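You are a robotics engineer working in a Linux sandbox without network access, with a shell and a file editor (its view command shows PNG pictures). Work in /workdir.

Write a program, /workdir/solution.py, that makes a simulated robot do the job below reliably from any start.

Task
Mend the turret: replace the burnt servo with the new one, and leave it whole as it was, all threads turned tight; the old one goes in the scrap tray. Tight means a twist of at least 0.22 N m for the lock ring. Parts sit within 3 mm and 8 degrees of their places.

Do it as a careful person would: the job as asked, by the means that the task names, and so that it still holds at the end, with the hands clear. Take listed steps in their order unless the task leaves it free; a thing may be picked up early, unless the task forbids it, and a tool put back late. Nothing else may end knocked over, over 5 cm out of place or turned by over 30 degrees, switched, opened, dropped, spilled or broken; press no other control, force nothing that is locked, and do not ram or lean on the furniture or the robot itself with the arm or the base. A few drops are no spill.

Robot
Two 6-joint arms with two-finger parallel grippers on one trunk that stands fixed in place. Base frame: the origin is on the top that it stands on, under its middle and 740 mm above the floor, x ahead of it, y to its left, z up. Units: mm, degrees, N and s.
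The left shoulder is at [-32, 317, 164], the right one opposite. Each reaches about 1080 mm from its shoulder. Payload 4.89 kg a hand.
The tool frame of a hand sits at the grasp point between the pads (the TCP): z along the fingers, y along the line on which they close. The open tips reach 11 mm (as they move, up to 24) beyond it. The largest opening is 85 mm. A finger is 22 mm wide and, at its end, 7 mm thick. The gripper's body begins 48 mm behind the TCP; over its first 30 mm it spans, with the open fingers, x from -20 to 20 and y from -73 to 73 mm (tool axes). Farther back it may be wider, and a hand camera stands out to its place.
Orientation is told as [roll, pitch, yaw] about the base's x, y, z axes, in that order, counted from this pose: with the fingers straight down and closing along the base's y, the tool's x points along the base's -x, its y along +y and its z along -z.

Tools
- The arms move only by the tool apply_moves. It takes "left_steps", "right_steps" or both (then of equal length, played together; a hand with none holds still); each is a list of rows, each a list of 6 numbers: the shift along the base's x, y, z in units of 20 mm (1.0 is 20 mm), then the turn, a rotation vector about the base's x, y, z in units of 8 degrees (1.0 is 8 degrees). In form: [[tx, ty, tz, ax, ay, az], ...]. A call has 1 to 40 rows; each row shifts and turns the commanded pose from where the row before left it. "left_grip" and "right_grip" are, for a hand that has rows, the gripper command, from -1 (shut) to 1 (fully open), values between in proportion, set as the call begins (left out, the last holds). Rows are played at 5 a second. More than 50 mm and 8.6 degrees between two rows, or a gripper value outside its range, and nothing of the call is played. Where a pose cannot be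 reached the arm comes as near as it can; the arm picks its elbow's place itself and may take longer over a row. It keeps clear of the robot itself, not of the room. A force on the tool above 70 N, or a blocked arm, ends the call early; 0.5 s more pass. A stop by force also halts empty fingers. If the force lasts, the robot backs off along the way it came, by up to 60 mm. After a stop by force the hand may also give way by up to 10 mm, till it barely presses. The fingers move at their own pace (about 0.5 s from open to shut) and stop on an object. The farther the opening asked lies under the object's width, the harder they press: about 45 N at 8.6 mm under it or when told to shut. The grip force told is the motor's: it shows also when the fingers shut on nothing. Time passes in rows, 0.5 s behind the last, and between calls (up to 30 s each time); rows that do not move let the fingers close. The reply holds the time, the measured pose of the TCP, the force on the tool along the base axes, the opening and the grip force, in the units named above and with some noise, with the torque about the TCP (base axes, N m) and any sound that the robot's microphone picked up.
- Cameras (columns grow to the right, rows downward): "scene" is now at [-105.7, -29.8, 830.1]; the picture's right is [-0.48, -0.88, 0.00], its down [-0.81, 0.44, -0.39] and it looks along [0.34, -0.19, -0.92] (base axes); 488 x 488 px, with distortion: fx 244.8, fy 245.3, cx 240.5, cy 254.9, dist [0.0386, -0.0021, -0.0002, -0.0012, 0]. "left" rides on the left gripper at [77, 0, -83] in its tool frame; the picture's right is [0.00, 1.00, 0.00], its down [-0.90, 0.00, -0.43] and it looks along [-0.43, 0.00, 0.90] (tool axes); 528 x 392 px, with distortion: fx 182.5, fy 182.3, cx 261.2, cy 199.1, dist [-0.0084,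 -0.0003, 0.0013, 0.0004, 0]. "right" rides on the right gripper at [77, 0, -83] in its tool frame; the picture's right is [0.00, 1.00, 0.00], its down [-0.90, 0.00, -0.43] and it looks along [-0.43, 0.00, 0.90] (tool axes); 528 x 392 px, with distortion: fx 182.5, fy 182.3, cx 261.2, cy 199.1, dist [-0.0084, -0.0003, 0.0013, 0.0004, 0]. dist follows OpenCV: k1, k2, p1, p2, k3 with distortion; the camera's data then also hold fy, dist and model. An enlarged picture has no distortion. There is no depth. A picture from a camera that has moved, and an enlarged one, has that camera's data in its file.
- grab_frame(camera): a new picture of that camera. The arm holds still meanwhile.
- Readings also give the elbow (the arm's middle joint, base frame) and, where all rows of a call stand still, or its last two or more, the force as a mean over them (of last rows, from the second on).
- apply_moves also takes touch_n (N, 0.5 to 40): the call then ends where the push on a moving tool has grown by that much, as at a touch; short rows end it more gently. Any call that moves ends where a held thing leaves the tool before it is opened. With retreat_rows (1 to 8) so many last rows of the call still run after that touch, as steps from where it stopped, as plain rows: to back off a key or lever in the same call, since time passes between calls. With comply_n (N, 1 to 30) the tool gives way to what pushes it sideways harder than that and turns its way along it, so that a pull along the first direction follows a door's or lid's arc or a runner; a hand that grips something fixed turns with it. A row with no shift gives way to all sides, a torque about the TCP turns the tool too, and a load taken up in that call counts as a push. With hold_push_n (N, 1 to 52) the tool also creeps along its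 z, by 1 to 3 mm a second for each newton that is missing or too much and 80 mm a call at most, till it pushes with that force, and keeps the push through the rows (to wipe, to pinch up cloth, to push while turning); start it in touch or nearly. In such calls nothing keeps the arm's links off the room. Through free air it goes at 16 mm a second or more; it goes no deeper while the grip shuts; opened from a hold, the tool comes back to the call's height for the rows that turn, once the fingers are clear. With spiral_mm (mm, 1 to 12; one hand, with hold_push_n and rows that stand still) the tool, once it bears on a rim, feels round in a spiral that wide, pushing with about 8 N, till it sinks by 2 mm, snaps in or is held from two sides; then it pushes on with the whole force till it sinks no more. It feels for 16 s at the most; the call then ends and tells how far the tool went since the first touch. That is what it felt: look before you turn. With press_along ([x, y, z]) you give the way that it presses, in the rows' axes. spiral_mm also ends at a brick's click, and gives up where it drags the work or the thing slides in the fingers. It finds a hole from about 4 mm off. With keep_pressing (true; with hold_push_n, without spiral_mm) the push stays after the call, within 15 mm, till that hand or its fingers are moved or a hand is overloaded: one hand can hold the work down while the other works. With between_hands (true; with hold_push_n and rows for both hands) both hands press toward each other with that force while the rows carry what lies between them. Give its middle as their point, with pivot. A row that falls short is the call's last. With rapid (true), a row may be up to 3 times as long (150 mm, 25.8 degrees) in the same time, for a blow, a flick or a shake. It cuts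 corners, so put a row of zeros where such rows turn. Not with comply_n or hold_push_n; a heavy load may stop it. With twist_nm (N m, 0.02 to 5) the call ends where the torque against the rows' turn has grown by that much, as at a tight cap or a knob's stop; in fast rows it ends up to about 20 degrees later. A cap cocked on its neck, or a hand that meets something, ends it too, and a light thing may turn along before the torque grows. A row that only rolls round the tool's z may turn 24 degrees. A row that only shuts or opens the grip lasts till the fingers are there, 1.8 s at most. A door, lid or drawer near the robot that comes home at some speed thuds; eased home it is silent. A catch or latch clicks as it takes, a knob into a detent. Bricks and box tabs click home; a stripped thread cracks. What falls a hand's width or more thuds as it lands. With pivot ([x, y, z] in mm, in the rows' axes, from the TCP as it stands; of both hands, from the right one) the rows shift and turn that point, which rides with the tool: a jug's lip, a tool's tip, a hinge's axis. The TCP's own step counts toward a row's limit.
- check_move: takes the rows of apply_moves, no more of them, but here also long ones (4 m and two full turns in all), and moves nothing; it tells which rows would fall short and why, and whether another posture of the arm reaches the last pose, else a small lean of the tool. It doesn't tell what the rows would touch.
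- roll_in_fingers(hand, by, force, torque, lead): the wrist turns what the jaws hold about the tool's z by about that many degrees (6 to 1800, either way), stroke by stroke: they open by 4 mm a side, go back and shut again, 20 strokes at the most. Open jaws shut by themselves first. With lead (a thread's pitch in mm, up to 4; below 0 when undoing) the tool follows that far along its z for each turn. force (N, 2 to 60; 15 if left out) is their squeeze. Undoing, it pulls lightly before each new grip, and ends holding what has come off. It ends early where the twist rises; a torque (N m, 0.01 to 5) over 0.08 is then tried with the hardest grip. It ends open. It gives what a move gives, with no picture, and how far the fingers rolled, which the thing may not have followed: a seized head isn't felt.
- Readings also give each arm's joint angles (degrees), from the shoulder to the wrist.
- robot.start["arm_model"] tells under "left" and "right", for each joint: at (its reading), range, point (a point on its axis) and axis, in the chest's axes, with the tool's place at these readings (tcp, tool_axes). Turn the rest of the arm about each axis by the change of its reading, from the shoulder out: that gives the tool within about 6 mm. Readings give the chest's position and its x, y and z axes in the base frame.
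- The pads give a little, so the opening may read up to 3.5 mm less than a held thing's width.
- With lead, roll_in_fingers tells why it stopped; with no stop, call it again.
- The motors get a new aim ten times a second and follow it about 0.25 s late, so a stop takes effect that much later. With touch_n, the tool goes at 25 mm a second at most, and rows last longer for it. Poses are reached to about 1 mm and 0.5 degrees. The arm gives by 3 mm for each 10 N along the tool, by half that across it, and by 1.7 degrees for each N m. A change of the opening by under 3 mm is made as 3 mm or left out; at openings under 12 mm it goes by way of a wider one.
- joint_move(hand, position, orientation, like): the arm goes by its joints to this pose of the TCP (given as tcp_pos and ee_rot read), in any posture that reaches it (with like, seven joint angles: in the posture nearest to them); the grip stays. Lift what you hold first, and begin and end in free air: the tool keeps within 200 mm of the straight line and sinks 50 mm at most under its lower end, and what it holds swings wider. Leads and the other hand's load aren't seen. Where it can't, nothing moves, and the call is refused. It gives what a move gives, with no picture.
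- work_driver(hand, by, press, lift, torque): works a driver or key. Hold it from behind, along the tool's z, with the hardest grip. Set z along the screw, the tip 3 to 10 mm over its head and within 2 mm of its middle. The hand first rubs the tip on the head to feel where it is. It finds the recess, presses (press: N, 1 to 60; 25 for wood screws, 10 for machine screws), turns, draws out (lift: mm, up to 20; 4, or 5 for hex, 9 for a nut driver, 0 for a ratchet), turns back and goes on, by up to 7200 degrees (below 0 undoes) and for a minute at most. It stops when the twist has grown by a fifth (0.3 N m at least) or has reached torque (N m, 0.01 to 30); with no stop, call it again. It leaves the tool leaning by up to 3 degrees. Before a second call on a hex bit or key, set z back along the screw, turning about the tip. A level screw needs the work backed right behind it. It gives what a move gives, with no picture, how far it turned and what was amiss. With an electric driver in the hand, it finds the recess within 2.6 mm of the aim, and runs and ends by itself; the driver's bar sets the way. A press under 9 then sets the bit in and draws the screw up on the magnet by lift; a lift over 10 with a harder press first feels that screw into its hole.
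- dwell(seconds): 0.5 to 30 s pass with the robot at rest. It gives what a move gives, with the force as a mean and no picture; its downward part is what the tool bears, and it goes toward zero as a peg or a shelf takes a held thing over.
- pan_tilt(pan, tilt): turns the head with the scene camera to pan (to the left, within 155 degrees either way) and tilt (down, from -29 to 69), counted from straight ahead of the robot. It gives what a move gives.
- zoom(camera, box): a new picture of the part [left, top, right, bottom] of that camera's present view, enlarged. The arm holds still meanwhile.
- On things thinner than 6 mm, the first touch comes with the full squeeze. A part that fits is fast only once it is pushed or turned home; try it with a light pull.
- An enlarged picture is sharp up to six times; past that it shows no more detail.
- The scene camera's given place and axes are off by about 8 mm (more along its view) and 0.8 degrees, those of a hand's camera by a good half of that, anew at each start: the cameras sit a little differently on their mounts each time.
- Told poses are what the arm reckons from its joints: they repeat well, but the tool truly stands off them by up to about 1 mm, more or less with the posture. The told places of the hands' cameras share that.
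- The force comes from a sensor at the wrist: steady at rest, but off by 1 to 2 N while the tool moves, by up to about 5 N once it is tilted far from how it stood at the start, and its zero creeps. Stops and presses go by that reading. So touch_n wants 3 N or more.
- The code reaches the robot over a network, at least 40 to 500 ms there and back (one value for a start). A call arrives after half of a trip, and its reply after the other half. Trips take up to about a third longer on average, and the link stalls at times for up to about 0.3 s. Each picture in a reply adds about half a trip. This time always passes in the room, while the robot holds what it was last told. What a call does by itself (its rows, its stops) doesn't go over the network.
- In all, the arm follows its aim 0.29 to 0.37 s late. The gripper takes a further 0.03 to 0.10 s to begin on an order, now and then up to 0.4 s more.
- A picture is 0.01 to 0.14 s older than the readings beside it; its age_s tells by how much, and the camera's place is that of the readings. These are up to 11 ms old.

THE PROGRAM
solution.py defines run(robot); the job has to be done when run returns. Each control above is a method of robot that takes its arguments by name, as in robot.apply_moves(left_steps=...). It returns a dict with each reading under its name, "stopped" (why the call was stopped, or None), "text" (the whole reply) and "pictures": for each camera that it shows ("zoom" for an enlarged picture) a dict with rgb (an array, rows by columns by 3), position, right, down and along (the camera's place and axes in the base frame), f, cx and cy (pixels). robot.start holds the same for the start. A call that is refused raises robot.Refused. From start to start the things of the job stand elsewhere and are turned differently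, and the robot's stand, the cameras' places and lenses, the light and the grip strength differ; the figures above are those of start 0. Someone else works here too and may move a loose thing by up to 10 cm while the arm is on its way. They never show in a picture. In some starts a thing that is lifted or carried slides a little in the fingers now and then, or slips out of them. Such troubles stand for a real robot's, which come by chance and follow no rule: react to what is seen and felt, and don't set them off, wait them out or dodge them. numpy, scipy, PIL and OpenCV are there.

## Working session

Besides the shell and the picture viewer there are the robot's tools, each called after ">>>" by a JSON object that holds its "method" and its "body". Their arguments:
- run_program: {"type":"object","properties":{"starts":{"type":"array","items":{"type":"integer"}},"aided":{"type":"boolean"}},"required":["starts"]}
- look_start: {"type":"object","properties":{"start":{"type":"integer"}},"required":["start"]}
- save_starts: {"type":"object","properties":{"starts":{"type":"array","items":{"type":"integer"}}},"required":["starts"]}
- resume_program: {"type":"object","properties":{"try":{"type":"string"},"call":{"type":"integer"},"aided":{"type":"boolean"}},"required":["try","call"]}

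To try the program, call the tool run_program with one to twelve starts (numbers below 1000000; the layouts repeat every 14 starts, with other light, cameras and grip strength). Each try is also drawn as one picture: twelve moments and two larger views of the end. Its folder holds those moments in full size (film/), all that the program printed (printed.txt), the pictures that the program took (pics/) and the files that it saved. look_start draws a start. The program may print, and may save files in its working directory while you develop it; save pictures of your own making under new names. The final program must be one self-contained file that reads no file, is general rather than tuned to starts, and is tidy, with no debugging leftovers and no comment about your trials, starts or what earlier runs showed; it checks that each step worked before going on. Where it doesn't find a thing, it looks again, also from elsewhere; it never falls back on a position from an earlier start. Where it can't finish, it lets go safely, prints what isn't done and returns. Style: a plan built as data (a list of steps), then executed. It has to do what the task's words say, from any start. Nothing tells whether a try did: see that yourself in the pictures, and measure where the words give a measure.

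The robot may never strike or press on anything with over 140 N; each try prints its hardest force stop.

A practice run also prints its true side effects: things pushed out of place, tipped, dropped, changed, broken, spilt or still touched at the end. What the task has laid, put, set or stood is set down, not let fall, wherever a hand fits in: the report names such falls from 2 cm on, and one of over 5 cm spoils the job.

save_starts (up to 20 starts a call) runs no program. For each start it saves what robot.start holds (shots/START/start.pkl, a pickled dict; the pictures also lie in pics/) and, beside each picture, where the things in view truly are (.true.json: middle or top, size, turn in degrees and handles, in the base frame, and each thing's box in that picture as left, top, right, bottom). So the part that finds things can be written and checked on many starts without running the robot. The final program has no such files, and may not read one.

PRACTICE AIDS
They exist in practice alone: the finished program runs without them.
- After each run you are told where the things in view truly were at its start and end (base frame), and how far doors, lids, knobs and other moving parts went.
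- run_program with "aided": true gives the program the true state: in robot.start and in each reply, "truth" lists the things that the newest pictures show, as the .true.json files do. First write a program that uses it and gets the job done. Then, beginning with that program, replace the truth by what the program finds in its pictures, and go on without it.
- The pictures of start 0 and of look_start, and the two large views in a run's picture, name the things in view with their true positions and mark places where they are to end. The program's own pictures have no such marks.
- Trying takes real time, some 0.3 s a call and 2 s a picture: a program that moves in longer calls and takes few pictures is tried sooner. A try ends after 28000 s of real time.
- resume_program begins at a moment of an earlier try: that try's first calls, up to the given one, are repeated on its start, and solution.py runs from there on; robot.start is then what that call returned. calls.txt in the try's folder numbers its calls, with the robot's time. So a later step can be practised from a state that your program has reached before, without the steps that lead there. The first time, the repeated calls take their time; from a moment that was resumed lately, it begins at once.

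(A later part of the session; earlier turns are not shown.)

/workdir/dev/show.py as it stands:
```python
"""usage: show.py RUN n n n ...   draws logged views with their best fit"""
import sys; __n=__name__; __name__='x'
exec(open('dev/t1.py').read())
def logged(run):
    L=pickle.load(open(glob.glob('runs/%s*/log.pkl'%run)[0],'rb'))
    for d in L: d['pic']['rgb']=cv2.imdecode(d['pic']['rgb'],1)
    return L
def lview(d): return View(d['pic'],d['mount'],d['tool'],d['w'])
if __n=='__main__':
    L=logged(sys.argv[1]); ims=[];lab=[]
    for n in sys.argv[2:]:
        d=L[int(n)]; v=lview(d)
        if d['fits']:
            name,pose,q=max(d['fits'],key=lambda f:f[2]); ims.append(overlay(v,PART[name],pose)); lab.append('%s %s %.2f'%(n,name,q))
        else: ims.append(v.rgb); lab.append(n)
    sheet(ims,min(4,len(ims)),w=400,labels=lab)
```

```bash
cd /workdir; cut -c1-230 runs/025_start0/printed.txt
```

```text
    0 == swing the idle arm out of the way
    0 == find the turret
   13   sight #2 q[0.65, 0.74] scanner head [ 234.9 -310.9   77.4] yaw 0 up [-0.1 -0.1  1. ] err [-0.8  2.1  2.6] tyaw -89.0 ttilt 0
   16   sight #4 q[0.86] scanner head [ 236.  -308.7   76.3] yaw 1 up [0. 0. 1.] err [0.3 4.3 1.3] tyaw -89.0 ttilt 0
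   32 == find the new servo
   32   sight #10 q[1.0] new servo [ 163.7 -327.8   23.2] yaw 107 up [0. 0. 1.] err [-0.3  0.2 -0.8] tyaw 107.0 ttilt 0
   38   sight #12 q[0.76] new servo [ 163.1 -328.    22.7] yaw 106 up [0. 0. 1.] err [-0.9  0.  -1.3] tyaw 107.0 ttilt 0
   49   EXAM [13, 14] #14 q[0.74] new servo [ 164.6 -328.    23.5] yaw 108 up [0. 0. 1.] err [ 0.6 -0.  -0.5] tyaw 107.0 ttilt 0
   49 == find the scrap tray
   49   sight #16 q[0.43, 0.56] scrap tray none at [ 167.  -140.9   15. ]
   56   sight #18 q[0.9] scrap tray [ 169.3 -120.2   14.9] yaw 67 up [0. 0. 1.] err [ 0.3 -2.2  1.9] tyaw -113.0 ttilt 0
   58   sight #20 q[0.85] scrap tray [ 170.2 -125.    18.7] yaw 67 up [0. 0. 1.] err [ 1.2 -7.   5.7] tyaw -113.0 ttilt 0
   58 == take the head off
   61   spot [ 363.  -304.9    0. ]
   66   still #22 q[0.74] scanner head [ 235.4 -313.    74.6] yaw 0 up [0. 0. 1.] err [-0.3 -0.  -0.4] tyaw -89.0 ttilt 0
   74  PICK #23 q[0.84, 0.91] scanner head [0.3 0. ] w 48.0 err [-0.3 -0.1  0.1] tyaw -89.0 ttilt 0
   81 !! DROP scanner head 3 of 7 tcp [ 345.5 -306.6  111.6] -> [386.0, -312.0, 17.0] yaw -83.0 tilt 90
take the head off: the part slipped out of the fingers
   84   sight #25 q[0.88] scanner head [ 383.5 -313.1   21.4] yaw -173 up [ 0.6  0.  -0.8] err [-1.1 -0.9  3.4] tyaw -83.0 ttilt 90
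   90   sight #27 q[0.81] scanner head [ 385.5 -313.2   16.7] yaw 7 up [1. 0. 0.] err [-0.5 -1.2 -2. ] tyaw -83.0 ttilt 90
  106   EXAM [28, 29, 30] #30 q[0.74] scanner head [ 385.5 -312.4   17. ] yaw 41 up [ 1. -0.  0.] err [-0.5 -0.4 -1.7] tyaw -83.0 ttilt 90
  106 == unscrew the lock ring
  120   spot [ 299.  -168.9    0. ]
  146   stroke False wrist 140.5 z 59.0 pull 9.7 twist 0.00 F [-0.2 -0.3 -9.6] [235.0, -305.0, 44.0]
  169   stroke False wrist 139.4 z 60.5 pull 9.0 twist 0.00 F [-0.1 -0.4 -9.2] [235.0, -305.0, 46.0]
  188   stroke False wrist 140.4 z 63.5 pull 6.1 twist -0.01 F [ 3.2  1.2 -6.9] [235.0, -305.0, 48.0]
  208   stroke False wrist 140.1 z 66.7 pull 0.1 twist -0.02 F [ 0.1 -0.1 -0.4] [235.0, -305.0, 52.0]
  216 !! DROP lock ring 2 of 10 tcp [ 266.9 -237.5  104.7] -> [278.0, -218.0, 8.0] yaw -4.0 tilt 178
unscrew the lock ring: the part slipped out of the fingers
  220   sight #33 q[0.95] lock ring [ 277.7 -218.     7.9] yaw -179 up [ 0.  0. -1.] err [-0.3 -0.  -0.1] tyaw -4.0 ttilt 178
  225   sight #35 q[0.95] lock ring [ 277.5 -218.     8.7] yaw -178 up [ 0.  0. -1.] err [-0.5  0.   0.7] tyaw -4.0 ttilt 178
  240   EXAM [36, 37, 38] #38 q[0.81] lock ring [ 277.7 -217.7    7.6] yaw -179 up [-0. -0. -1.] err [-0.3  0.3 -0.4] tyaw -4.0 ttilt 178
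  248   spot [ 383.  -172.9    0. ]
  254   still #40 q[0.83] lock ring [ 277.3 -217.2    9.4] yaw -178 up [-0. -0. -1.] err [-0.7  0.8  1.4] tyaw -4.0 ttilt 178
  262  PICK #41 q[0.83, 0.87] lock ring [-60.   0.] w 59.1 err [ 0.2  0.7 -0.4] tyaw -4.0 ttilt 177
  294   EXAM [42, 43, 44] #44 q[0.78] lock ring [ 383.5 -172.5    6.1] yaw -118 up [ 0. -0. -1.] err [ 0.5  0.5 -1.9] tyaw 56.0 ttilt 177
  294 == put the burnt servo in the scrap tray
  310  PICK #44 q[0.78] burnt servo [-89.7   0. ] w 16.0 err [-0.3  0.1  0.5] tyaw -90.0 ttilt 0
  317 !! DROP burnt servo 6 of 10 tcp [ 176.2 -143.   110.5] -> [235.0, -305.0, 44.0] yaw -90.0 tilt 0
put the burnt servo in the scrap tray: the part slipped out of the fingers
  321   sight #46 q[0.48, 0.61] burnt servo none at [ 231.  -164.9   15. ]
  321   sight #47 q[0.38, 0.46] burnt servo none at [ 195.  -320.9   15. ]
  321   sight #48 q[0.19, 0.29] burnt servo none at [219.   95.1  15. ]
  321   sight #49 q[0.22, 0.3] burnt servo none at [267.   95.1  15. ]
  321   sight #50 q[0.46, 0.45] burnt servo none at [ 107.  -404.9   15. ]
  340   sight #52 q[0.92] burnt servo [ 250.  -162.     8.7] yaw -140 up [ 0. -1.  0.] err [ 15.  143.  -35.3] tyaw -90.0 ttilt 0
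  343   sight #54 q[0.96] burnt servo [ 250.4 -161.8    8.8] yaw -140 up [ 0. -1.  0.] err [ 15.4 143.2 -35.2] tyaw -90.0 ttilt 0
  358   EXAM [55, 56, 57] #57 q[0.81] burnt servo [ 249.8 -162.     7.4] yaw -140 up [ 0. -1.  0.] err [ 14.8 143.  -36.6] tyaw -90.0 ttilt 0
  367   still #58 q[0.78] burnt servo [ 249.5 -161.6    7.7] yaw -140 up [ 0. -1.  0.] err [ 14.5 143.4 -36.3] tyaw -90.0 ttilt 0
put the burnt servo in the scrap tray: the burnt servo is no longer between the fingers
  376   sight #61 q[0.94] burnt servo [ 296.  -197.     7.9] yaw -140 up [ 0. -1.  0.] err [ 61.  108.  -36.1] tyaw -90.0 ttilt 0
  381   sight #63 q[0.87] burnt servo [ 296.6 -197.8    8.7] yaw -140 up [ 0. -1.  0.] err [ 61.6 107.2 -35.3] tyaw -90.0 ttilt 0
  397   EXAM [64, 65, 66] #66 q[0.87] burnt servo [ 296.9 -196.9    7.2] yaw -140 up [ 0. -1.  0.] err [ 61.9 108.1 -36.8] tyaw -90.0 ttilt 0
  406   still #67 q[0.82] burnt servo [ 296.8 -197.     7.4] yaw -140 up [ 0. -1.  0.] err [ 61.8 108.  -36.6] tyaw -90.0 ttilt 0
  415  PICK #68 q[0.84, 0.91] burnt servo [-50.1   0. ] w 46.0 err [ 61.9 108.1 -36.2] tyaw -90.0 ttilt 0
  420   still #69 q[0.71] scrap tray [ 167.4 -117.5   11.5] yaw 67 up [0. 0. 1.] err [-1.6  0.5 -1.5] tyaw -113.0 ttilt 0
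  445   EXAM [70, 71, 72] #72 q[0.55] burnt servo UNKNOWN
  445   sight #74 q[0.66, 0.75] burnt servo [ 171.4 -124.8    8.6] yaw -113 up [ 0. -1.  0.] err [-63.6 180.2 -35.4] tyaw -90.0 ttilt 0
  457   sight #76 q[0.63, 0.74] burnt servo [ 170.2 -124.1    8.8] yaw -112 up [ 0. -1.  0.] err [-64.8 180.9 -35.2] tyaw -90.0 ttilt 0
  474   EXAM [77, 78, 79] #79 q[0.59] burnt servo [ 170.2 -124.1    8.8] yaw -112 up [ 0. -1.  0.] err [-64.8 180.9 -35.2] tyaw -90.0 ttilt 0
  474 == put the new servo in
  486   spot [ 287.  -176.9    0. ]
  492   still #81 q[0.76] new servo [ 163.9 -327.9   22.6] yaw 106 up [0. 0. 1.] err [-0.1  0.1 -1.4] tyaw 107.0 ttilt 0
  502  PICK #82 q[0.76, 0.82] new servo [-162.3    0. ] w 32.0 err [ 0.1 -0.1 -0.7] tyaw 107.0 ttilt 0
  510 !! DROP new servo 9 of 21 tcp [ 234.4 -241.7  109.9] -> [164.0, -328.0, 24.0] yaw 107.0 tilt 0
put the new servo in: the part slipped out of the fingers
  514   sight #84 q[0.63, 1.0] new servo [ 227.8 -221.4    7.3] yaw -179 up [ 0.   1.  -0.2] err [ 63.8 106.6 -16.7] tyaw 107.0 ttilt 0
  520   sight #86 q[0.86] new servo [ 227.8 -218.6    8.8] yaw -179 up [0. 1. 0.] err [ 63.8 109.4 -15.2] tyaw 107.0 ttilt 0
  536   EXAM [87, 88, 89] #89 q[0.73] new servo [ 228.  -220.6    7.9] yaw -179 up [ 0.   1.  -0.1] err [ 64.  107.4 -16.1] tyaw 107.0 ttilt 0
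  547   lane (array([451. , -68.9,   0. ]), np.float64(-52.42381852154148))
  553   still #91 q[0.93] new servo [ 228.  -220.4    8.2] yaw -179 up [ 0.   1.  -0.1] err [ 64.  107.6 -15.8] tyaw 107.0 ttilt 0
  562  PICK #92 q[0.87, 0.82] new servo [-88.6   0. ] w 46.0 err [ 64.  107.7 -15.6] tyaw 107.0 ttilt 0
  585   EXAM [93, 94] #94 q[0.85] new servo [451.6 -69.1   6.9] yaw -142 up [0. 1. 0.] err [287.6 258.9 -17.1] tyaw 107.0 ttilt 0
  594   still #95 q[0.89] new servo [451.8 -68.9   6.9] yaw -142 up [0. 1. 0.] err [287.8 259.1 -17.1] tyaw 107.0 ttilt 0
  602  PICK #96 q[0.79, 0.7] new servo [-51.8 -30. ] w 46.0 err [287.3 259.2 -16.4] tyaw 107.0 ttilt 0
  604    STOP ["left joints allow a turn about the tool's z of: [170.0, -180.0]", 'the left wrist leant on something, up to 21 N', 'stops so far: 1, the hardest at 70 N', 'stopped in row 13 (left hand): the force on the tool passe
put the new servo in: the arm met something on its way
  607   spot [311.  -96.9   0. ]
  639   EXAM [97, 98, 99] #99 q[0.85] new servo [311.1 -97.6   6.9] yaw -89 up [0. 1. 0.] err [147.1 230.4 -17.1] tyaw 107.0 ttilt 0
  650   lane (array([443. , -76.9,   0. ]), np.float64(-52.42381852154148))
  656   still #101 q[0.59] new servo UNKNOWN
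put the new servo in: the new servo lies otherwise than it did
  656   sight #103 q[0.69, 0.87] new servo [311.1 -98.1   9.8] yaw -89 up [-0.1  1.  -0. ] err [147.1 229.9 -14.2] tyaw 107.0 ttilt 0
  663   sight #105 q[0.92] new servo [310.9 -98.5   8.4] yaw -89 up [0. 1. 0.] err [146.9 229.5 -15.6] tyaw 107.0 ttilt 0
  679   EXAM [106, 107, 108] #108 q[0.76] new servo [311.1 -97.6   7.1] yaw -89 up [0. 1. 0.] err [147.1 230.4 -16.9] tyaw 107.0 ttilt 0
  689   lane (array([447. , -76.9,   0. ]), np.float64(-52.42381852154148))
  696   still #110 q[0.62] new servo [310.9 -97.7   6.9] yaw -89 up [0. 1. 0.] err [146.9 230.3 -17.1] tyaw 107.0 ttilt 0
  704  PICK #111 q[0.55, 0.82] new servo [90.7  0. ] w 43.6 err [147.2 230.8 -17. ] tyaw 107.0 ttilt 0
  727   EXAM [112, 113] #113 q[0.8] new servo [446.2 -77.3   7.1] yaw -142 up [-0.  1.  0.] err [282.2 250.7 -16.9] tyaw 107.0 ttilt 0
  735   still #114 q[0.93] new servo [446.5 -77.    7.1] yaw -142 up [-0.  1.  0.] err [282.5 251.  -16.9] tyaw 107.0 ttilt 0
  744  PICK #115 q[0.8, 0.69] new servo [-52.1 -29.8] w 46.0 err [282.4 251.5 -16.1] tyaw 107.0 ttilt 0
  745    STOP ["left joints allow a turn about the tool's z of: [170.0, -180.0]", 'the left wrist leant on something, up to 23 N', 'stops so far: 2, the hardest at 70 N', 'stopped in row 13 (left hand): the arm was blocked (hand o
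put the new servo in: the arm met something on its way
  749   spot [ 283.  -176.9    0. ]
  781   EXAM [116, 117, 118] #118 q[0.76] new servo [ 283.7 -177.3    6.8] yaw -90 up [0. 1. 0.] err [119.7 150.7 -17.2] tyaw 107.0 ttilt 0
  792   lane (array([447. , -76.9,   0. ]), np.float64(-52.42381852154148))
  797   still #120 q[0.86] new servo [ 283.6 -177.3    7.4] yaw -90 up [0. 1. 0.] err [119.6 150.7 -16.6] tyaw 107.0 ttilt 0
  806  PICK #121 q[0.85, 0.86] new servo [0.2 0. ] w 46.0 err [119.7 150.8 -16.4] tyaw 107.0 ttilt 0
  827   EXAM [122, 123] #123 q[0.81] new servo [447.8 -78.1   6.4] yaw -141 up [-0.  1.  0.] err [283.8 249.9 -17.6] tyaw 107.0 ttilt 0
  836   still #124 q[0.95] new servo [448.2 -77.9   6.9] yaw -141 up [-0.  1.  0.] err [284.2 250.1 -17.1] tyaw 107.0 ttilt 0
  844  PICK #125 q[0.77, 0.7] new servo [-51.  -29.9] w 46.0 err [284.2 250.6 -16.1] tyaw 107.0 ttilt 0
  845    STOP ["left joints allow a turn about the tool's z of: [170.0, -180.0]", 'the left wrist leant on something, up to 32 N', 'stops so far: 3, the hardest at 70 N', 'stopped in row 13 (left hand): the arm was blocked (hand o
put the new servo in: the arm met something on its way
  849   spot [311.  -84.9   0. ]
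  881   EXAM [126, 127, 128] #128 q[0.78] new servo [311.6 -86.1   7.1] yaw -90 up [0. 1. 0.] err [147.6 241.9 -16.9] tyaw 107.0 ttilt 0
  891   lane (array([447. , -76.9,   0. ]), np.float64(-52.42381852154148))
  898   still #130 q[0.64] new servo [311.4 -86.4   7.9] yaw -90 up [0. 1. 0.] err [147.4 241.6 -16.1] tyaw 107.0 ttilt 0
  907  PICK #131 q[0.63, 0.81] new servo [90.4  0. ] w 43.6 err [147.9 242.1 -16.8] tyaw 107.0 ttilt 0
  929   EXAM [132, 133] #133 q[0.83] new servo [446.7 -77.7   6.7] yaw -142 up [-0.  1.  0.] err [282.7 250.3 -17.3] tyaw 107.0 ttilt 0
  937   still #134 q[0.92] new servo [446.9 -77.7   6.9] yaw -142 up [-0.  1.  0.] err [282.9 250.3 -17.1] tyaw 107.0 ttilt 0
  946  PICK #135 q[0.8, 0.69] new servo [-51.8 -29.9] w 46.0 err [282.7 250.6 -16.4] tyaw 107.0 ttilt 0
  951    STOP ["left joints allow a turn about the tool's z of: [170.0, -180.0]", 'the left wrist leant on something, up to 80 N', 'hardest press of base, trunk or arm so far: 80 N', 'stops so far: 4, the hardest at 70 N', 'stoppe
put the new servo in: the arm met something on its way
  952   spot [ 287.  -172.9    0. ]
  983   EXAM [136, 137, 138] #138 q[0.81] new servo [ 287.3 -173.5    7.1] yaw -90 up [0. 1. 0.] err [123.3 154.5 -16.9] tyaw 107.0 ttilt 0
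Not done: put the new servo in; screw the lock ring on tight; put the head back on; see that the burnt servo still lies in the tray; draw the hand back.
real 1189   983
```

View /workdir/runs/025_start0/film.png

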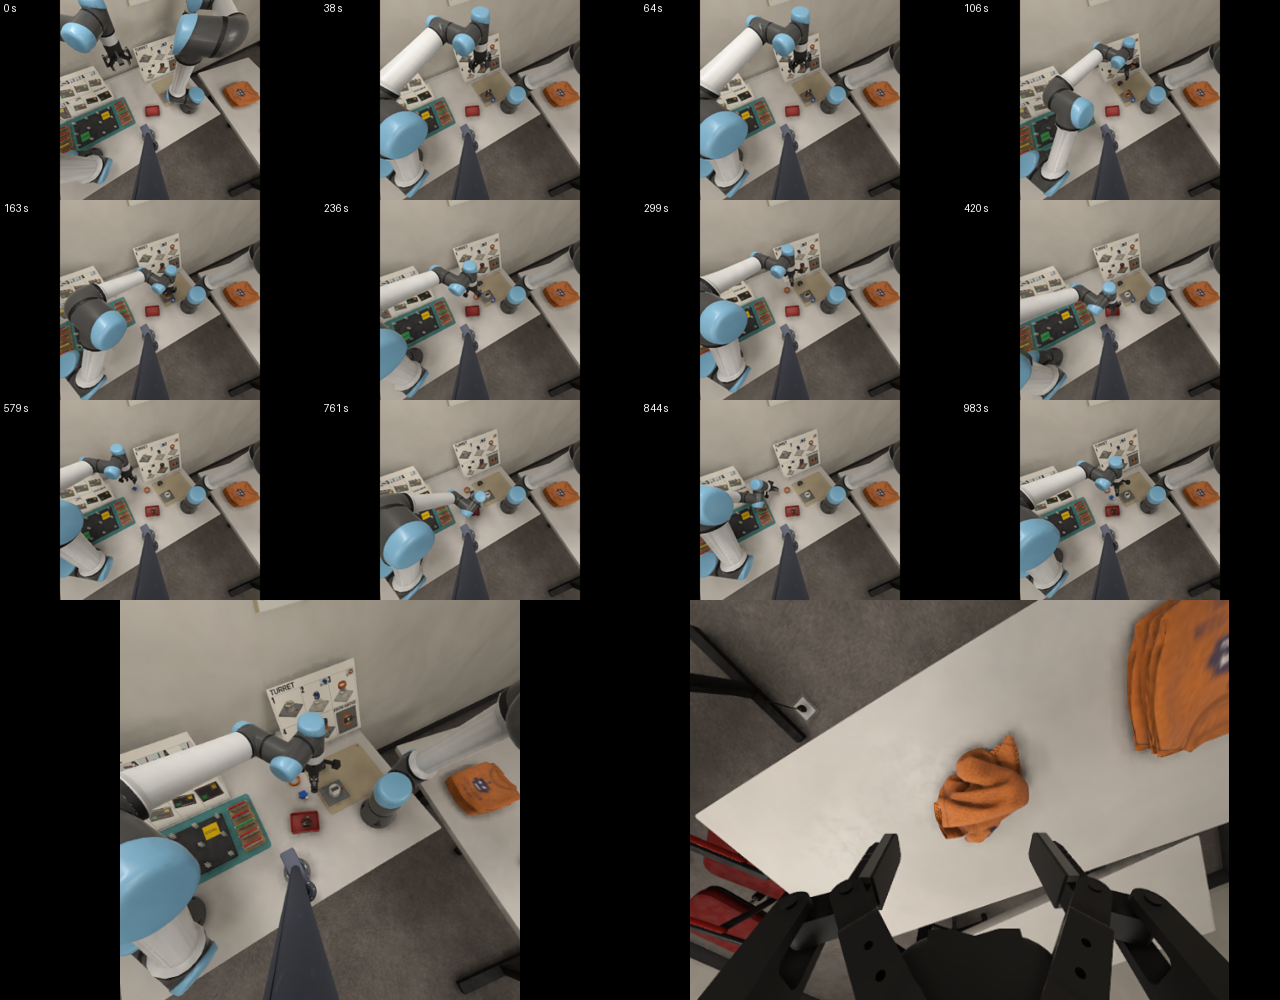

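```bash
cd /workdir && ls runs/025_start0/film runs/025_start0 | head -40; grep STOP runs/025_start0/printed.txt; grep -n "84[0-9]\.\|60[0-9]\." runs/025_start0/calls.txt | cut -c1-260 | head -30
```

```text
runs/025_start0:
calls.txt
film
film.png
log.pkl
pics
printed.txt
solution.py

runs/025_start0/film:
00_0s.png
01_38s.png
02_64s.png
03_106s.png
04_163s.png
05_236s.png
06_299s.png
07_420s.png
08_579s.png
09_761s.png
10_844s.png
11_983s.png
  604    STOP ["left joints allow a turn about the tool's z of: [170.0, -180.0]", 'the left wrist leant on something, up to 21 N', 'stops so far: 1, the hardest at 70 N', 'stopped in row 13 (left hand): the force on the tool passed its limit at 70 N (the readings are from after the stop); the commanded pose is now the measured one'] [0.3, 2.2, -1.7] [463.4, -86.7, 61.2]
  745    STOP ["left joints allow a turn about the tool's z of: [170.0, -180.0]", 'the left wrist leant on something, up to 23 N', 'stops so far: 2, the hardest at 70 N', 'stopped in row 13 (left hand): the arm was blocked (hand on something outside); the commanded pose is now the measured one'] [-0.1, 2.1, -1.1] [458.9, -92.6, 60.5]
  845    STOP ["left joints allow a turn about the tool's z of: [170.0, -180.0]", 'the left wrist leant on something, up to 32 N', 'stops so far: 3, the hardest at 70 N', 'stopped in row 13 (left hand): the arm was blocked (hand on something outside); the commanded pose is now the measured one'] [0.0, 2.4, -0.9] [459.4, -93.0, 58.6]
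  951    STOP ["left joints allow a turn about the tool's z of: [170.0, -180.0]", 'the left wrist leant on something, up to 80 N', 'hardest press of base, trunk or arm so far: 80 N', 'stops so far: 4, the hardest at 70 N', 'stopped in row 2 (left hand): the arm was blocked (hand on something outside); the commanded pose is now the measured one'] [-0.2, 2.2, -1.6] [459.6, -94.1, 64.1]
371:371 600.0 s zoom
372:372 602.0 s apply_moves
373:373 602.0 s check_move
374:374 603.6 s apply_moves
375:375 606.9 s apply_moves
376:376 607.9 s check_move
377:377 609.0 s apply_moves
510:510 840.8 s apply_moves
511:511 841.7 s apply_moves
512:512 841.8 s zoom
513:513 843.7 s apply_moves
514:514 843.8 s check_move
515:515 845.4 s apply_moves
516:516 848.7 s apply_moves
517:517 849.5 s check_move
```

```bash
cd /workdir && cut -c1-200 runs/025_start11/printed.txt | head -230
```

```text
    0 == swing the idle arm out of the way
    0 == find the turret
   15   sight #2 q[0.75] scanner head [ 283.1 -268.2   75.2] yaw -1 up [0. 0. 1.] err [-1.5 -5.2  0.2] tyaw -90.0 ttilt 0
   18   sight #4 q[0.88] scanner head [ 284.  -268.2   74.3] yaw -1 up [0. 0. 1.] err [-0.7 -5.2 -0.7] tyaw -90.0 ttilt 0
   38 == find the new servo
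   38   sight #10 q[0.95] new servo [ 249.2 -414.1   22.5] yaw 2 up [0. 0. 1.] err [-0.8 -2.1 -1.5] tyaw 3.0 ttilt 0
   47   sight #12 q[0.94] new servo [ 248.2 -413.8   22.4] yaw 3 up [0. 0. 1.] err [-1.8 -1.8 -1.6] tyaw 3.0 ttilt 0
   52   EXAM [13] #13 q[0.97] new servo [ 250.  -413.5   21.2] yaw 2 up [0. 0. 1.] err [-0.  -1.5 -2.8] tyaw 3.0 ttilt 0
   52 == find the scrap tray
   60   sight #16 q[0.95] scrap tray [255.5 -95.3  13.1] yaw 99 up [0. 0. 1.] err [ 0.5 -2.3  0.1] tyaw -81.0 ttilt 0
   64   sight #18 q[0.89] scrap tray [256.8 -95.4  13.5] yaw 99 up [0. 0. 1.] err [ 1.8 -2.4  0.5] tyaw -81.0 ttilt 0
   64 == take the head off
   68   spot [ 408.8 -251.2    0. ]
   73   still #20 q[0.73] scanner head [ 284.9 -262.9   74.8] yaw -0 up [0. 0. 1.] err [ 0.2  0.1 -0.2] tyaw -90.0 ttilt 0
   83  PICK #21 q[0.83, 0.89] scanner head [-0.4  0. ] w 48.1 err [-0.9  0.2  0.4] tyaw -90.0 ttilt 0
   91 !! DROP scanner head 4 of 7 tcp [ 408.6 -251.6  113.1] -> [355.0, -257.0, 19.0] yaw -95.0 tilt 0
take the head off: the part slipped out of the fingers
   96   sight #23 q[0.62, 0.71] scanner head [ 344.5 -254.    67.5] yaw -6 up [0. 1. 0.] err [-12.2   3.2  48.4] tyaw -95.0 ttilt 0
  108   sight #25 q[0.62, 0.7] scanner head [ 351.1 -257.7   23.6] yaw 20 up [ 1.   0.  -0.1] err [-4.1 -0.7  2.9] tyaw -95.0 ttilt 0
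  117   sight #27 q[0.58, 0.67] scanner head [ 352.9 -256.8   23.7] yaw -9 up [ 0.6 -0.1 -0.8] err [-3.4  0.4  3.6] tyaw -95.0 ttilt 0
  140   EXAM [28, 29, 30] #30 q[0.51] scanner head [ 352.9 -256.8   23.7] yaw -9 up [ 0.6 -0.1 -0.8] err [-3.4  0.4  3.6] tyaw -95.0 ttilt 0
  152   spot [ 348.8 -379.2    0. ]
  157   still #32 q[0.0] scanner head UNKNOWN
take the head off: the scanner head lies otherwise than it did
  157   sight #34 q[0.49, 0.67] scanner head [ 357.4 -256.2   19.2] yaw 175 up [-0.1 -0.1  1. ] err [4.1 0.7 0.4] tyaw -95.0 ttilt 0
  171   sight #36 q[0.61, 0.68] scanner head [ 351.2 -258.2   25. ] yaw -2 up [ 0.7  0.1 -0.7] err [-5.  -1.1  4.8] tyaw -95.0 ttilt 0
  195   EXAM [37, 38, 39] #39 q[0.49] scanner head [ 351.2 -258.2   25. ] yaw -2 up [ 0.7  0.1 -0.7] err [-5.  -1.1  4.8] tyaw -95.0 ttilt 0
  211   spot [ 376.8 -367.2    0. ]
  217   still #41 q[0.0] scanner head UNKNOWN
take the head off: the scanner head lies otherwise than it did
  217   sight #43 q[0.5, 0.69] scanner head [ 357.6 -256.4   19. ] yaw 175 up [-0.1 -0.1  1. ] err [4.3 0.4 0.2] tyaw -95.0 ttilt 0
  229   sight #45 q[0.61, 0.64] scanner head [ 352.8 -258.4   21. ] yaw -5 up [ 0.7  0.  -0.7] err [-3.3 -1.3  0.8] tyaw -95.0 ttilt 0
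  253   EXAM [46, 47, 48] #48 q[0.5] scanner head [ 352.8 -258.4   21. ] yaw -5 up [ 0.7  0.  -0.7] err [-3.3 -1.3  0.8] tyaw -95.0 ttilt 0
  268   spot [ 348.8 -379.2    0. ]
  273   still #50 q[0.0] scanner head UNKNOWN
take the head off: the scanner head lies otherwise than it did
  273   sight #52 q[0.52, 0.68] scanner head [ 357.4 -256.1   19.2] yaw 175 up [-0.1 -0.1  1. ] err [4.1 0.8 0.4] tyaw -95.0 ttilt 0
  287   sight #54 q[0.6, 0.69] scanner head [ 351.7 -258.3   21. ] yaw 10 up [ 1.   0.  -0.1] err [-3.5 -1.4  0.3] tyaw -95.0 ttilt 0
  312   EXAM [55, 56, 57] #57 q[0.53] scanner head [ 351.7 -258.3   21. ] yaw 10 up [ 1.   0.  -0.1] err [-3.5 -1.4  0.3] tyaw -95.0 ttilt 0
  327   spot [ 376.8 -367.2    0. ]
  333   still #59 q[0.0] scanner head UNKNOWN
take the head off: the scanner head lies otherwise than it did
  333   sight #61 q[0.5, 0.68] scanner head [ 357.6 -255.6   18.8] yaw 175 up [-0.1 -0.1  1. ] err [4.3 1.2 0. ] tyaw -95.0 ttilt 0
  345   sight #63 q[0.59, 0.63] scanner head none at [ 344.8 -263.2   15. ]
  345   sight #64 q[0.42, 0.53] scanner head none at [ 284.8 -259.2   15. ]
  345   sight #65 q[0.0, 0.0] scanner head none at [ 256.8 -407.2   15. ]
  345   sight #66 q[0.38, 0.54] scanner head none at [ 520.8 -443.2   15. ]
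  345   sight #67 q[0.36, 0.46] scanner head none at [ 604.8 -203.2   15. ]
  372   sight #69 q[0.57, 0.63] scanner head [ 358.3 -257.4   17.4] yaw 174 up [-0.1 -0.   1. ] err [ 4.9 -0.6 -1.4] tyaw -95.0 ttilt 0
  396   EXAM [70, 71, 72] #72 q[0.52] scanner head [ 358.3 -257.4   17.4] yaw 174 up [-0.1 -0.   1. ] err [ 4.9 -0.6 -1.4] tyaw -95.0 ttilt 0
  411   spot [ 344.8 -379.2    0. ]
  417   still #74 q[0.6] scanner head [ 357.6 -256.6   18.8] yaw 175 up [-0.1 -0.   1. ] err [ 4.2  0.3 -0. ] tyaw -95.0 ttilt 0
  428  PICK #75 q[0.58, 0.58] scanner head [-5.3  0. ] w 48.1 err [ 3.9 -0.4 -0.1] tyaw -95.0 ttilt 1
  445   still #76 q[0.62] scanner head [ 342.5 -379.2   18.6] yaw 180 up [0. 0. 1.] err [ 3.2 -0.2 -0.4] tyaw -90.0 ttilt 0
  445 == unscrew the lock ring
  451   spot [ 412.8 -255.2    0. ]
  479   stroke False wrist 139.9 z 59.8 pull 6.1 twist 0.02 F [-0.3  0.5 -5.6] [285.0, -255.0, 44.0]
  500   stroke False wrist 140.4 z 61.6 pull 6.7 twist -0.01 F [-0.1  0.3 -6.2] [285.0, -255.0, 46.0]
  521   stroke False wrist 140.0 z 62.9 pull 6.2 twist 0.01 F [-0.3  0.  -6. ] [285.0, -255.0, 48.0]
  542   stroke False wrist 140.2 z 66.2 pull 0.0 twist 0.00 F [-0.5  1.  -0.1] [285.0, -255.0, 52.0]
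  552 !! DROP lock ring 6 of 10 tcp [ 399.5 -255.8  103.7] -> [354.0, -256.0, 13.0] yaw -101.0 tilt 7
unscrew the lock ring: the part slipped out of the fingers
  557   sight #79 q[0.8] lock ring [ 354.1 -256.2   10.8] yaw 1 up [0. 0. 1.] err [ 0.1 -0.2 -2.2] tyaw -101.0 ttilt 7
  564   sight #81 q[0.8] lock ring [ 353.1 -257.1   13.7] yaw 2 up [0. 0. 1.] err [-0.9 -1.1  0.7] tyaw -101.0 ttilt 7
  582   EXAM [82, 83, 84] #84 q[0.65] lock ring [ 354.3 -256.1   11.5] yaw -2 up [-0.1 -0.   1. ] err [ 0.3 -0.1 -1.5] tyaw -101.0 ttilt 7
  592   spot [ 396.8 -123.2    0. ]
  597   still #86 q[0.92] lock ring [ 354.2 -255.9   13. ] yaw -0 up [-0.1 -0.   1. ] err [ 0.2  0.1 -0. ] tyaw -101.0 ttilt 7
  608  PICK #87 q[0.93, 0.92] lock ring [-1.8  0. ] w 58.0 err [ 0.1 -0.1 -0.3] tyaw -101.0 ttilt 8
  644   EXAM [88, 89, 90] #90 q[0.79] lock ring [ 396.8 -123.2    6.1] yaw 3 up [0. 0. 1.] err [-0.2 -0.2 -0.9] tyaw -99.0 ttilt 0
  644 == put the burnt servo in the scrap tray
  662  PICK #90 q[0.79] burnt servo [-90.4   0. ] w 16.1 err [ 0.1 -0.2  0.5] tyaw -90.0 ttilt 0
  670 !! DROP burnt servo 2 of 11 tcp [ 272.1 -182.6  110.8] -> [265.0, -173.0, 18.0] yaw 108.0 tilt 150
put the burnt servo in the scrap tray: the part slipped out of the fingers
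  674   sight #92 q[0.45, 0.81] burnt servo [ 266.3 -170.3   22.3] yaw 104 up [ 0.6 -0.2 -0.8] err [1.3 2.7 4.3] tyaw 108.0 ttilt 150
  684   sight #94 q[0.76] burnt servo [ 267.3 -172.1   17.2] yaw 110 up [ 0.6  0.  -0.8] err [ 2.3  0.9 -0.8] tyaw 108.0 ttilt 150
  703   EXAM [95, 96, 97] #97 q[0.61] burnt servo [ 266.  -173.5   16.2] yaw 108 up [ 0.5 -0.1 -0.9] err [ 1.  -0.5 -1.8] tyaw 108.0 ttilt 150
  725   DRAWN OUT [ 308.  -188.6  125. ]
put the burnt servo in the scrap tray: the burnt servo had no room round it for the fingers
  727   sight #99 q[0.87] burnt servo [ 291.7 -166.2    9.2] yaw 76 up [ 0. -1.  0.] err [-1.3 -0.2  0.2] tyaw 75.0 ttilt 91
  733   sight #101 q[0.66, 0.81] burnt servo [ 292.  -166.9   10.3] yaw 75 up [-0. -1.  0.] err [-1.  -0.9  1.3] tyaw 75.0 ttilt 91
  753   EXAM [102, 103, 104] #104 q[0.47] burnt servo [ 292.  -166.9   10.3] yaw 75 up [-0. -1.  0.] err [-1.  -0.9  1.3] tyaw 75.0 ttilt 91
  778   DRAWN OUT [ 333.3 -181.8  125.2]
put the burnt servo in the scrap tray: the burnt servo had no room round it for the fingers
  779   sight #106 q[0.91] burnt servo [ 299.2 -166.2    9.2] yaw 70 up [ 0. -1.  0.] err [-0.8 -0.2  0.2] tyaw 69.0 ttilt 91
  785   sight #108 q[0.79] burnt servo [ 299.5 -167.3    9.5] yaw 69 up [ 0. -1.  0.] err [-0.5 -1.3  0.5] tyaw 69.0 ttilt 91
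  804   EXAM [109, 110, 111] #111 q[0.52] burnt servo [ 299.5 -167.3    9.5] yaw 69 up [ 0. -1.  0.] err [-0.5 -1.3  0.5] tyaw 69.0 ttilt 91
  829   DRAWN OUT [ 344.5 -167.1  123.6]
put the burnt servo in the scrap tray: the burnt servo had no room round it for the fingers
  831   sight #113 q[0.99] burnt servo [ 322.5 -168.4    9.7] yaw 60 up [ 0. -1.  0.] err [-1.5 -0.4  0.7] tyaw 59.0 ttilt 92
  837   sight #115 q[0.96] burnt servo [ 323.  -168.7    9.5] yaw 59 up [ 0. -1.  0.] err [-1.  -0.7  0.5] tyaw 59.0 ttilt 92
  855   EXAM [116, 117, 118] #118 q[0.54] burnt servo [ 323.  -168.7    9.5] yaw 59 up [ 0. -1.  0.] err [-1.  -0.7  0.5] tyaw 59.0 ttilt 92
  864   still #119 q[0.93] burnt servo [ 323.  -167.5    9.8] yaw 60 up [ 0. -1.  0.] err [-1.   0.5  0.8] tyaw 59.0 ttilt 92
  874  PICK #120 q[0.86, 0.77] burnt servo [-30.6   0. ] w 46.3 err [-1.4  0.6  0.3] tyaw 60.0 ttilt 91
  881   still #121 q[0.66] scrap tray [253.  -90.4  11.1] yaw 99 up [0. 0. 1.] err [-1.  -0.4 -1.9] tyaw -81.0 ttilt 0
  910   EXAM [122, 123, 124] #124 q[0.4] burnt servo UNKNOWN
  910   sight #126 q[0.62, 0.72] burnt servo [260.  -92.4   5.7] yaw 95 up [-0.2 -1.  -0.1] err [ 2.   3.6 -6.3] tyaw 99.0 ttilt 90
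  923   sight #128 q[0.59, 0.93] burnt servo [258.3 -95.8   9.8] yaw 99 up [ 0. -1.  0.] err [ 0.3  0.2 -2.2] tyaw 99.0 ttilt 90
  943   EXAM [129, 130, 131] #131 q[0.44] burnt servo [258.3 -95.8   9.8] yaw 99 up [ 0. -1.  0.] err [ 0.3  0.2 -2.2] tyaw 99.0 ttilt 90
  943 == put the new servo in
  959   still #132 q[1.0] new servo [ 250.1 -412.5   22.3] yaw 2 up [0. 0. 1.] err [ 0.1 -0.5 -1.7] tyaw 3.0 ttilt 0
  971  PICK #133 q[0.95, 0.9] new servo [-177.9    0. ] w 16.1 err [ 0.3 -0.4 -0.3] tyaw 2.0 ttilt 1
  982 !! DROP new servo 18 of 34 tcp [ 271.1 -315.7  111.3] -> [304.0, -354.0, 24.0] yaw -35.0 tilt 109
put the new servo in: the part slipped out of the fingers
  987   sight #135 q[0.94] new servo [ 303.9 -354.3   17.1] yaw -33 up [ 0.6  0.  -0.8] err [-0.1 -0.3 -6.9] tyaw -35.0 ttilt 109
  993   sight #137 q[0.79] new servo [ 303.1 -356.3   21.7] yaw 144 up [-0.9  0.  -0.4] err [-0.9 -2.3 -2.3] tyaw -35.0 ttilt 109
 1012   EXAM [138, 139, 140] #140 q[0.53] new servo [ 303.1 -356.3   21.7] yaw 144 up [-0.9  0.  -0.4] err [-0.9 -2.3 -2.3] tyaw -35.0 ttilt 109
 1022   lane (array([428.8,  -7.2,   0. ]), np.float64(-47.60130756188619))
 1031   still #142 q[0.81] new servo [ 304.5 -354.8   22.2] yaw 145 up [-0.9  0.  -0.4] err [ 0.5 -0.8 -1.8] tyaw -35.0 ttilt 109
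 1042  PICK #143 q[0.78, 0.81] new servo [-35.7   0. ] w 16.1 err [ 0.1 -0.6 -0.3] tyaw -35.0 ttilt 109
 1068   EXAM [144, 145] #145 q[0.79] new servo [440.1 -20.6  15.5] yaw -48 up [ 0.5 -0.  -0.9] err [ 1.1 -0.6 -1.5] tyaw -47.0 ttilt 149
 1078   still #146 q[0.59] new servo UNKNOWN
put the new servo in: the new servo lies otherwise than it did
 1078   sight #148 q[0.83] new servo [438.2 -20.9  16.2] yaw -46 up [ 0.6  0.  -0.8] err [-0.8 -0.9 -0.8] tyaw -47.0 ttilt 149
 1086   sight #150 q[0.86] new servo [439.9 -23.2  16.5] yaw -51 up [ 0.6  0.  -0.8] err [ 0.9 -3.2 -0.5] tyaw -47.0 ttilt 149
 1097   EXAM [151, 152] #152 q[0.8] new servo [440.1 -20.6  15.3] yaw -48 up [ 0.5 -0.  -0.9] err [ 1.1 -0.6 -1.7] tyaw -47.0 ttilt 149
 1105   lane (array([360.8,  20.8,   0. ]), np.float64(-47.60130756188619))
 1114   still #154 q[0.92] new servo [439.7 -20.   14.8] yaw -49 up [ 0.5 -0.  -0.9] err [ 0.7  0.  -2.2] tyaw -47.0 ttilt 149
 1125  PICK #155 q[0.94, 0.97] new servo [-46.4   0. ] w 16.1 err [ 0.1  0.4 -0.8] tyaw -48.0 ttilt 149
 1148   EXAM [156, 157] #157 q[0.71] new servo [361.3  19.4  16.3] yaw -49 up [ 0.5 -0.  -0.9] err [ 0.3 -0.6 -0.7] tyaw -48.0 ttilt 149
 1157   still #158 q[0.73] new servo [360.   20.8  14.8] yaw -49 up [ 0.5 -0.  -0.9] err [-1.   0.8 -2.2] tyaw -48.0 ttilt 149
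 1168  PICK #159 q[0.77, 0.87] new servo [-47.7  60. ] w 16.1 err [-0.9  0.3 -2.7] tyaw -48.0 ttilt 149
 1194   EXAM [160, 161] #161 q[0.69] new servo [363.   18.7  21.5] yaw 133 up [ 0.9 -0.   0.4] err [ 1.  -0.3 -0.5] tyaw 132.0 ttilt 69
 1202   still #162 q[0.95] new servo [361.8  18.9  21.5] yaw 134 up [ 0.9 -0.   0.4] err [-0.2 -0.1 -0.5] tyaw 132.0 ttilt 69
 1212  PICK #163 q[0.89, 0.86] new servo [-48.1  45.6] w 16.1 err [-0.2  0.1 -0.1] tyaw 133.0 ttilt 69
 1228   still #164 q[0.91] new servo [361.2  20.9  21.7] yaw 132 up [0. 0. 1.] err [ 0.2 -0.1 -0.3] tyaw 133.0 ttilt 0
 1235   spot [ 408.8 -255.2    0. ]
 1240   still #166 q[1.0] new servo [360.9  20.7  21.6] yaw 132 up [0. 0. 1.] err [-0.1 -0.3 -0.4] tyaw 133.0 ttilt 0
 1252  PICK #167 q[0.93, 0.86] new servo [42.  0.] w 32.0 err [ 0.2 -0.6 -0.4] tyaw 133.0 ttilt 0
 1269   still #168 q[0.98] new servo [ 409.3 -256.5   23. ] yaw 90 up [0. 0. 1.] err [ 0.3 -0.5 -1. ] tyaw 90.0 ttilt 0
 1275   still #169 q[1.0] new servo [ 408.9 -256.1   22.8] yaw 89 up [0. 0. 1.] err [-0.1 -0.1 -1.2] tyaw 90.0 ttilt 0
 1287  PICK #170 q[0.89, 0.75] new servo [-90.1   0. ] w 16.1 err [ 0.3 -0.  -0.2] tyaw 89.0 ttilt 0
 1296   inhand #171 q[0.87, 0.87, 0.93] [ 0.3  0.1 26.8] err [-0.2 -0.5  0.2] tyaw -90.0 ttilt 0
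 1305   inserted gap -0.5 [ 0.2 -0.4  1.2] [285.0, -255.0, 44.0]
 1312  SEATED #173 q[0.89, 0.89, 0.89] [ 0.3 -0.  -0.2] err [ 0.1 -0.3  0.3] tyaw -90.0 ttilt 0
 1312 == screw the lock ring on tight
 1319   still #174 q[0.92] lock ring [ 396.7 -123.3    7.2] yaw 5 up [0. 0. 1.] err [-0.3 -0.3  0.2] tyaw -99.0 ttilt 0
 1330  PICK #175 q[0.94, 0.93] lock ring [0. 0.] w 58.0 err [-0.3  0.  -0.3] tyaw -99.0 ttilt 0
 1337   inhand #176 q[0.88, 0.88, 0.88] [-0.2  0.2 15.5] err [-0.8 -0.1 -0.4] tyaw -19.0 ttilt 0
 1350   inserted gap -0.0 [0.1 0.  0.7] [285.0, -255.0, 50.0]
 1358   stroke False wrist -139.0 z 63.4 pull -6.6 twist 0.04 F [0.2 4.2 6.5] [285.0, -255.0, 48.0]
 1382   stroke False wrist -140.2 z 60.7 pull -5.8 twist 0.05 F [-2.6  3.5  6. ] [285.0, -255.0, 46.0]
 1403   stroke False wrist -139.9 z 58.8 pull -4.8 twist 0.03 F [-1.   1.5  4.9] [285.0, -255.0, 44.0]
 1423   stroke True wrist -93.2 z 57.8 pull -1.0 twist -0.25 F [0.  0.5 1. ] [285.0, -255.0, 43.0]
0.23 0.23 0.24 0.26 0.26 0.26 0.26 0.24 0.26 0.81 
 1455  SEATED #178 q[0.78, 0.78, 0.77] [-0.2  0.3  0.3] err [-0.4  0.   0.4] tyaw -20.0 ttilt 0
 1455 == put the head back on
 1463   still #179 q[0.49] scanner head UNKNOWN
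put the head back on: the scanner head lies otherwise than it did
 1463   sight #181 q[0.64, 1.0] scanner head [ 341.9 -378.6   18.6] yaw -1 up [-0.1  0.   1. ] err [-0.8  0.4 -0.2] tyaw -91.0 ttilt 0
 1474   sight #183 q[0.7] scanner head [ 342.  -380.5   18. ] yaw -1 up [0. 0. 1.] err [-0.7 -1.4 -1. ] tyaw -91.0 ttilt 0
 1491   EXAM [184, 185, 186] #186 q[0.44] scanner head [ 342.  -380.5   18. ] yaw -1 up [0. 0. 1.] err [-0.7 -1.4 -1. ] tyaw -91.0 ttilt 0
 1501   still #187 q[0.72] scanner head [ 343.1 -378.6   18.3] yaw -1 up [0. 0. 1.] err [ 0.4  0.4 -0.7] tyaw -91.0 ttilt 0
 1512  PICK #188 q[0.84, 0.93] scanner head [-1.4  0. ] w 48.1 err [0.2 0.4 0.3] tyaw -91.0 ttilt 0
 1518   inhand #189 q[0.97, 0.97, 0.06] [-0.   0.1 12.3] err [ 0.1 -0.1 -0.3] tyaw -90.0 ttilt 1
 1529   inserted gap -0.1 [-0.9  0.4  0.6] [284.0, -263.0, 75.0]
 1536  SEATED #191 q[0.72, 0.72, 0.72] [ 0.7 -0.4 -0.6] err [ 0.  -0.6 -0.6] tyaw -90.0 ttilt 0
 1536 == see that the burnt servo still lies in the tray
 1542   still #192 q[0.97] scrap tray [254.  -90.1  11.3] yaw 99 up [0. 0. 1.] err [-0.  -0.1 -1.7] tyaw -81.0 ttilt 0
 1542   still #193 q[0.86] burnt servo [258.1 -96.    9.2] yaw 99 up [ 0. -1.  0.] err [ 0.1  0.  -2.8] tyaw 99.0 ttilt 90
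 1542 == draw the hand back
The turret is mended.
real 1861  1545
```

```bash
cd /workdir && python dev/show.py 025_start11 23 25 27 28 29 30 34 74 75 76 179 184 185 186 102 103 104 122 123 124 && echo ok
```

```text
ok
```

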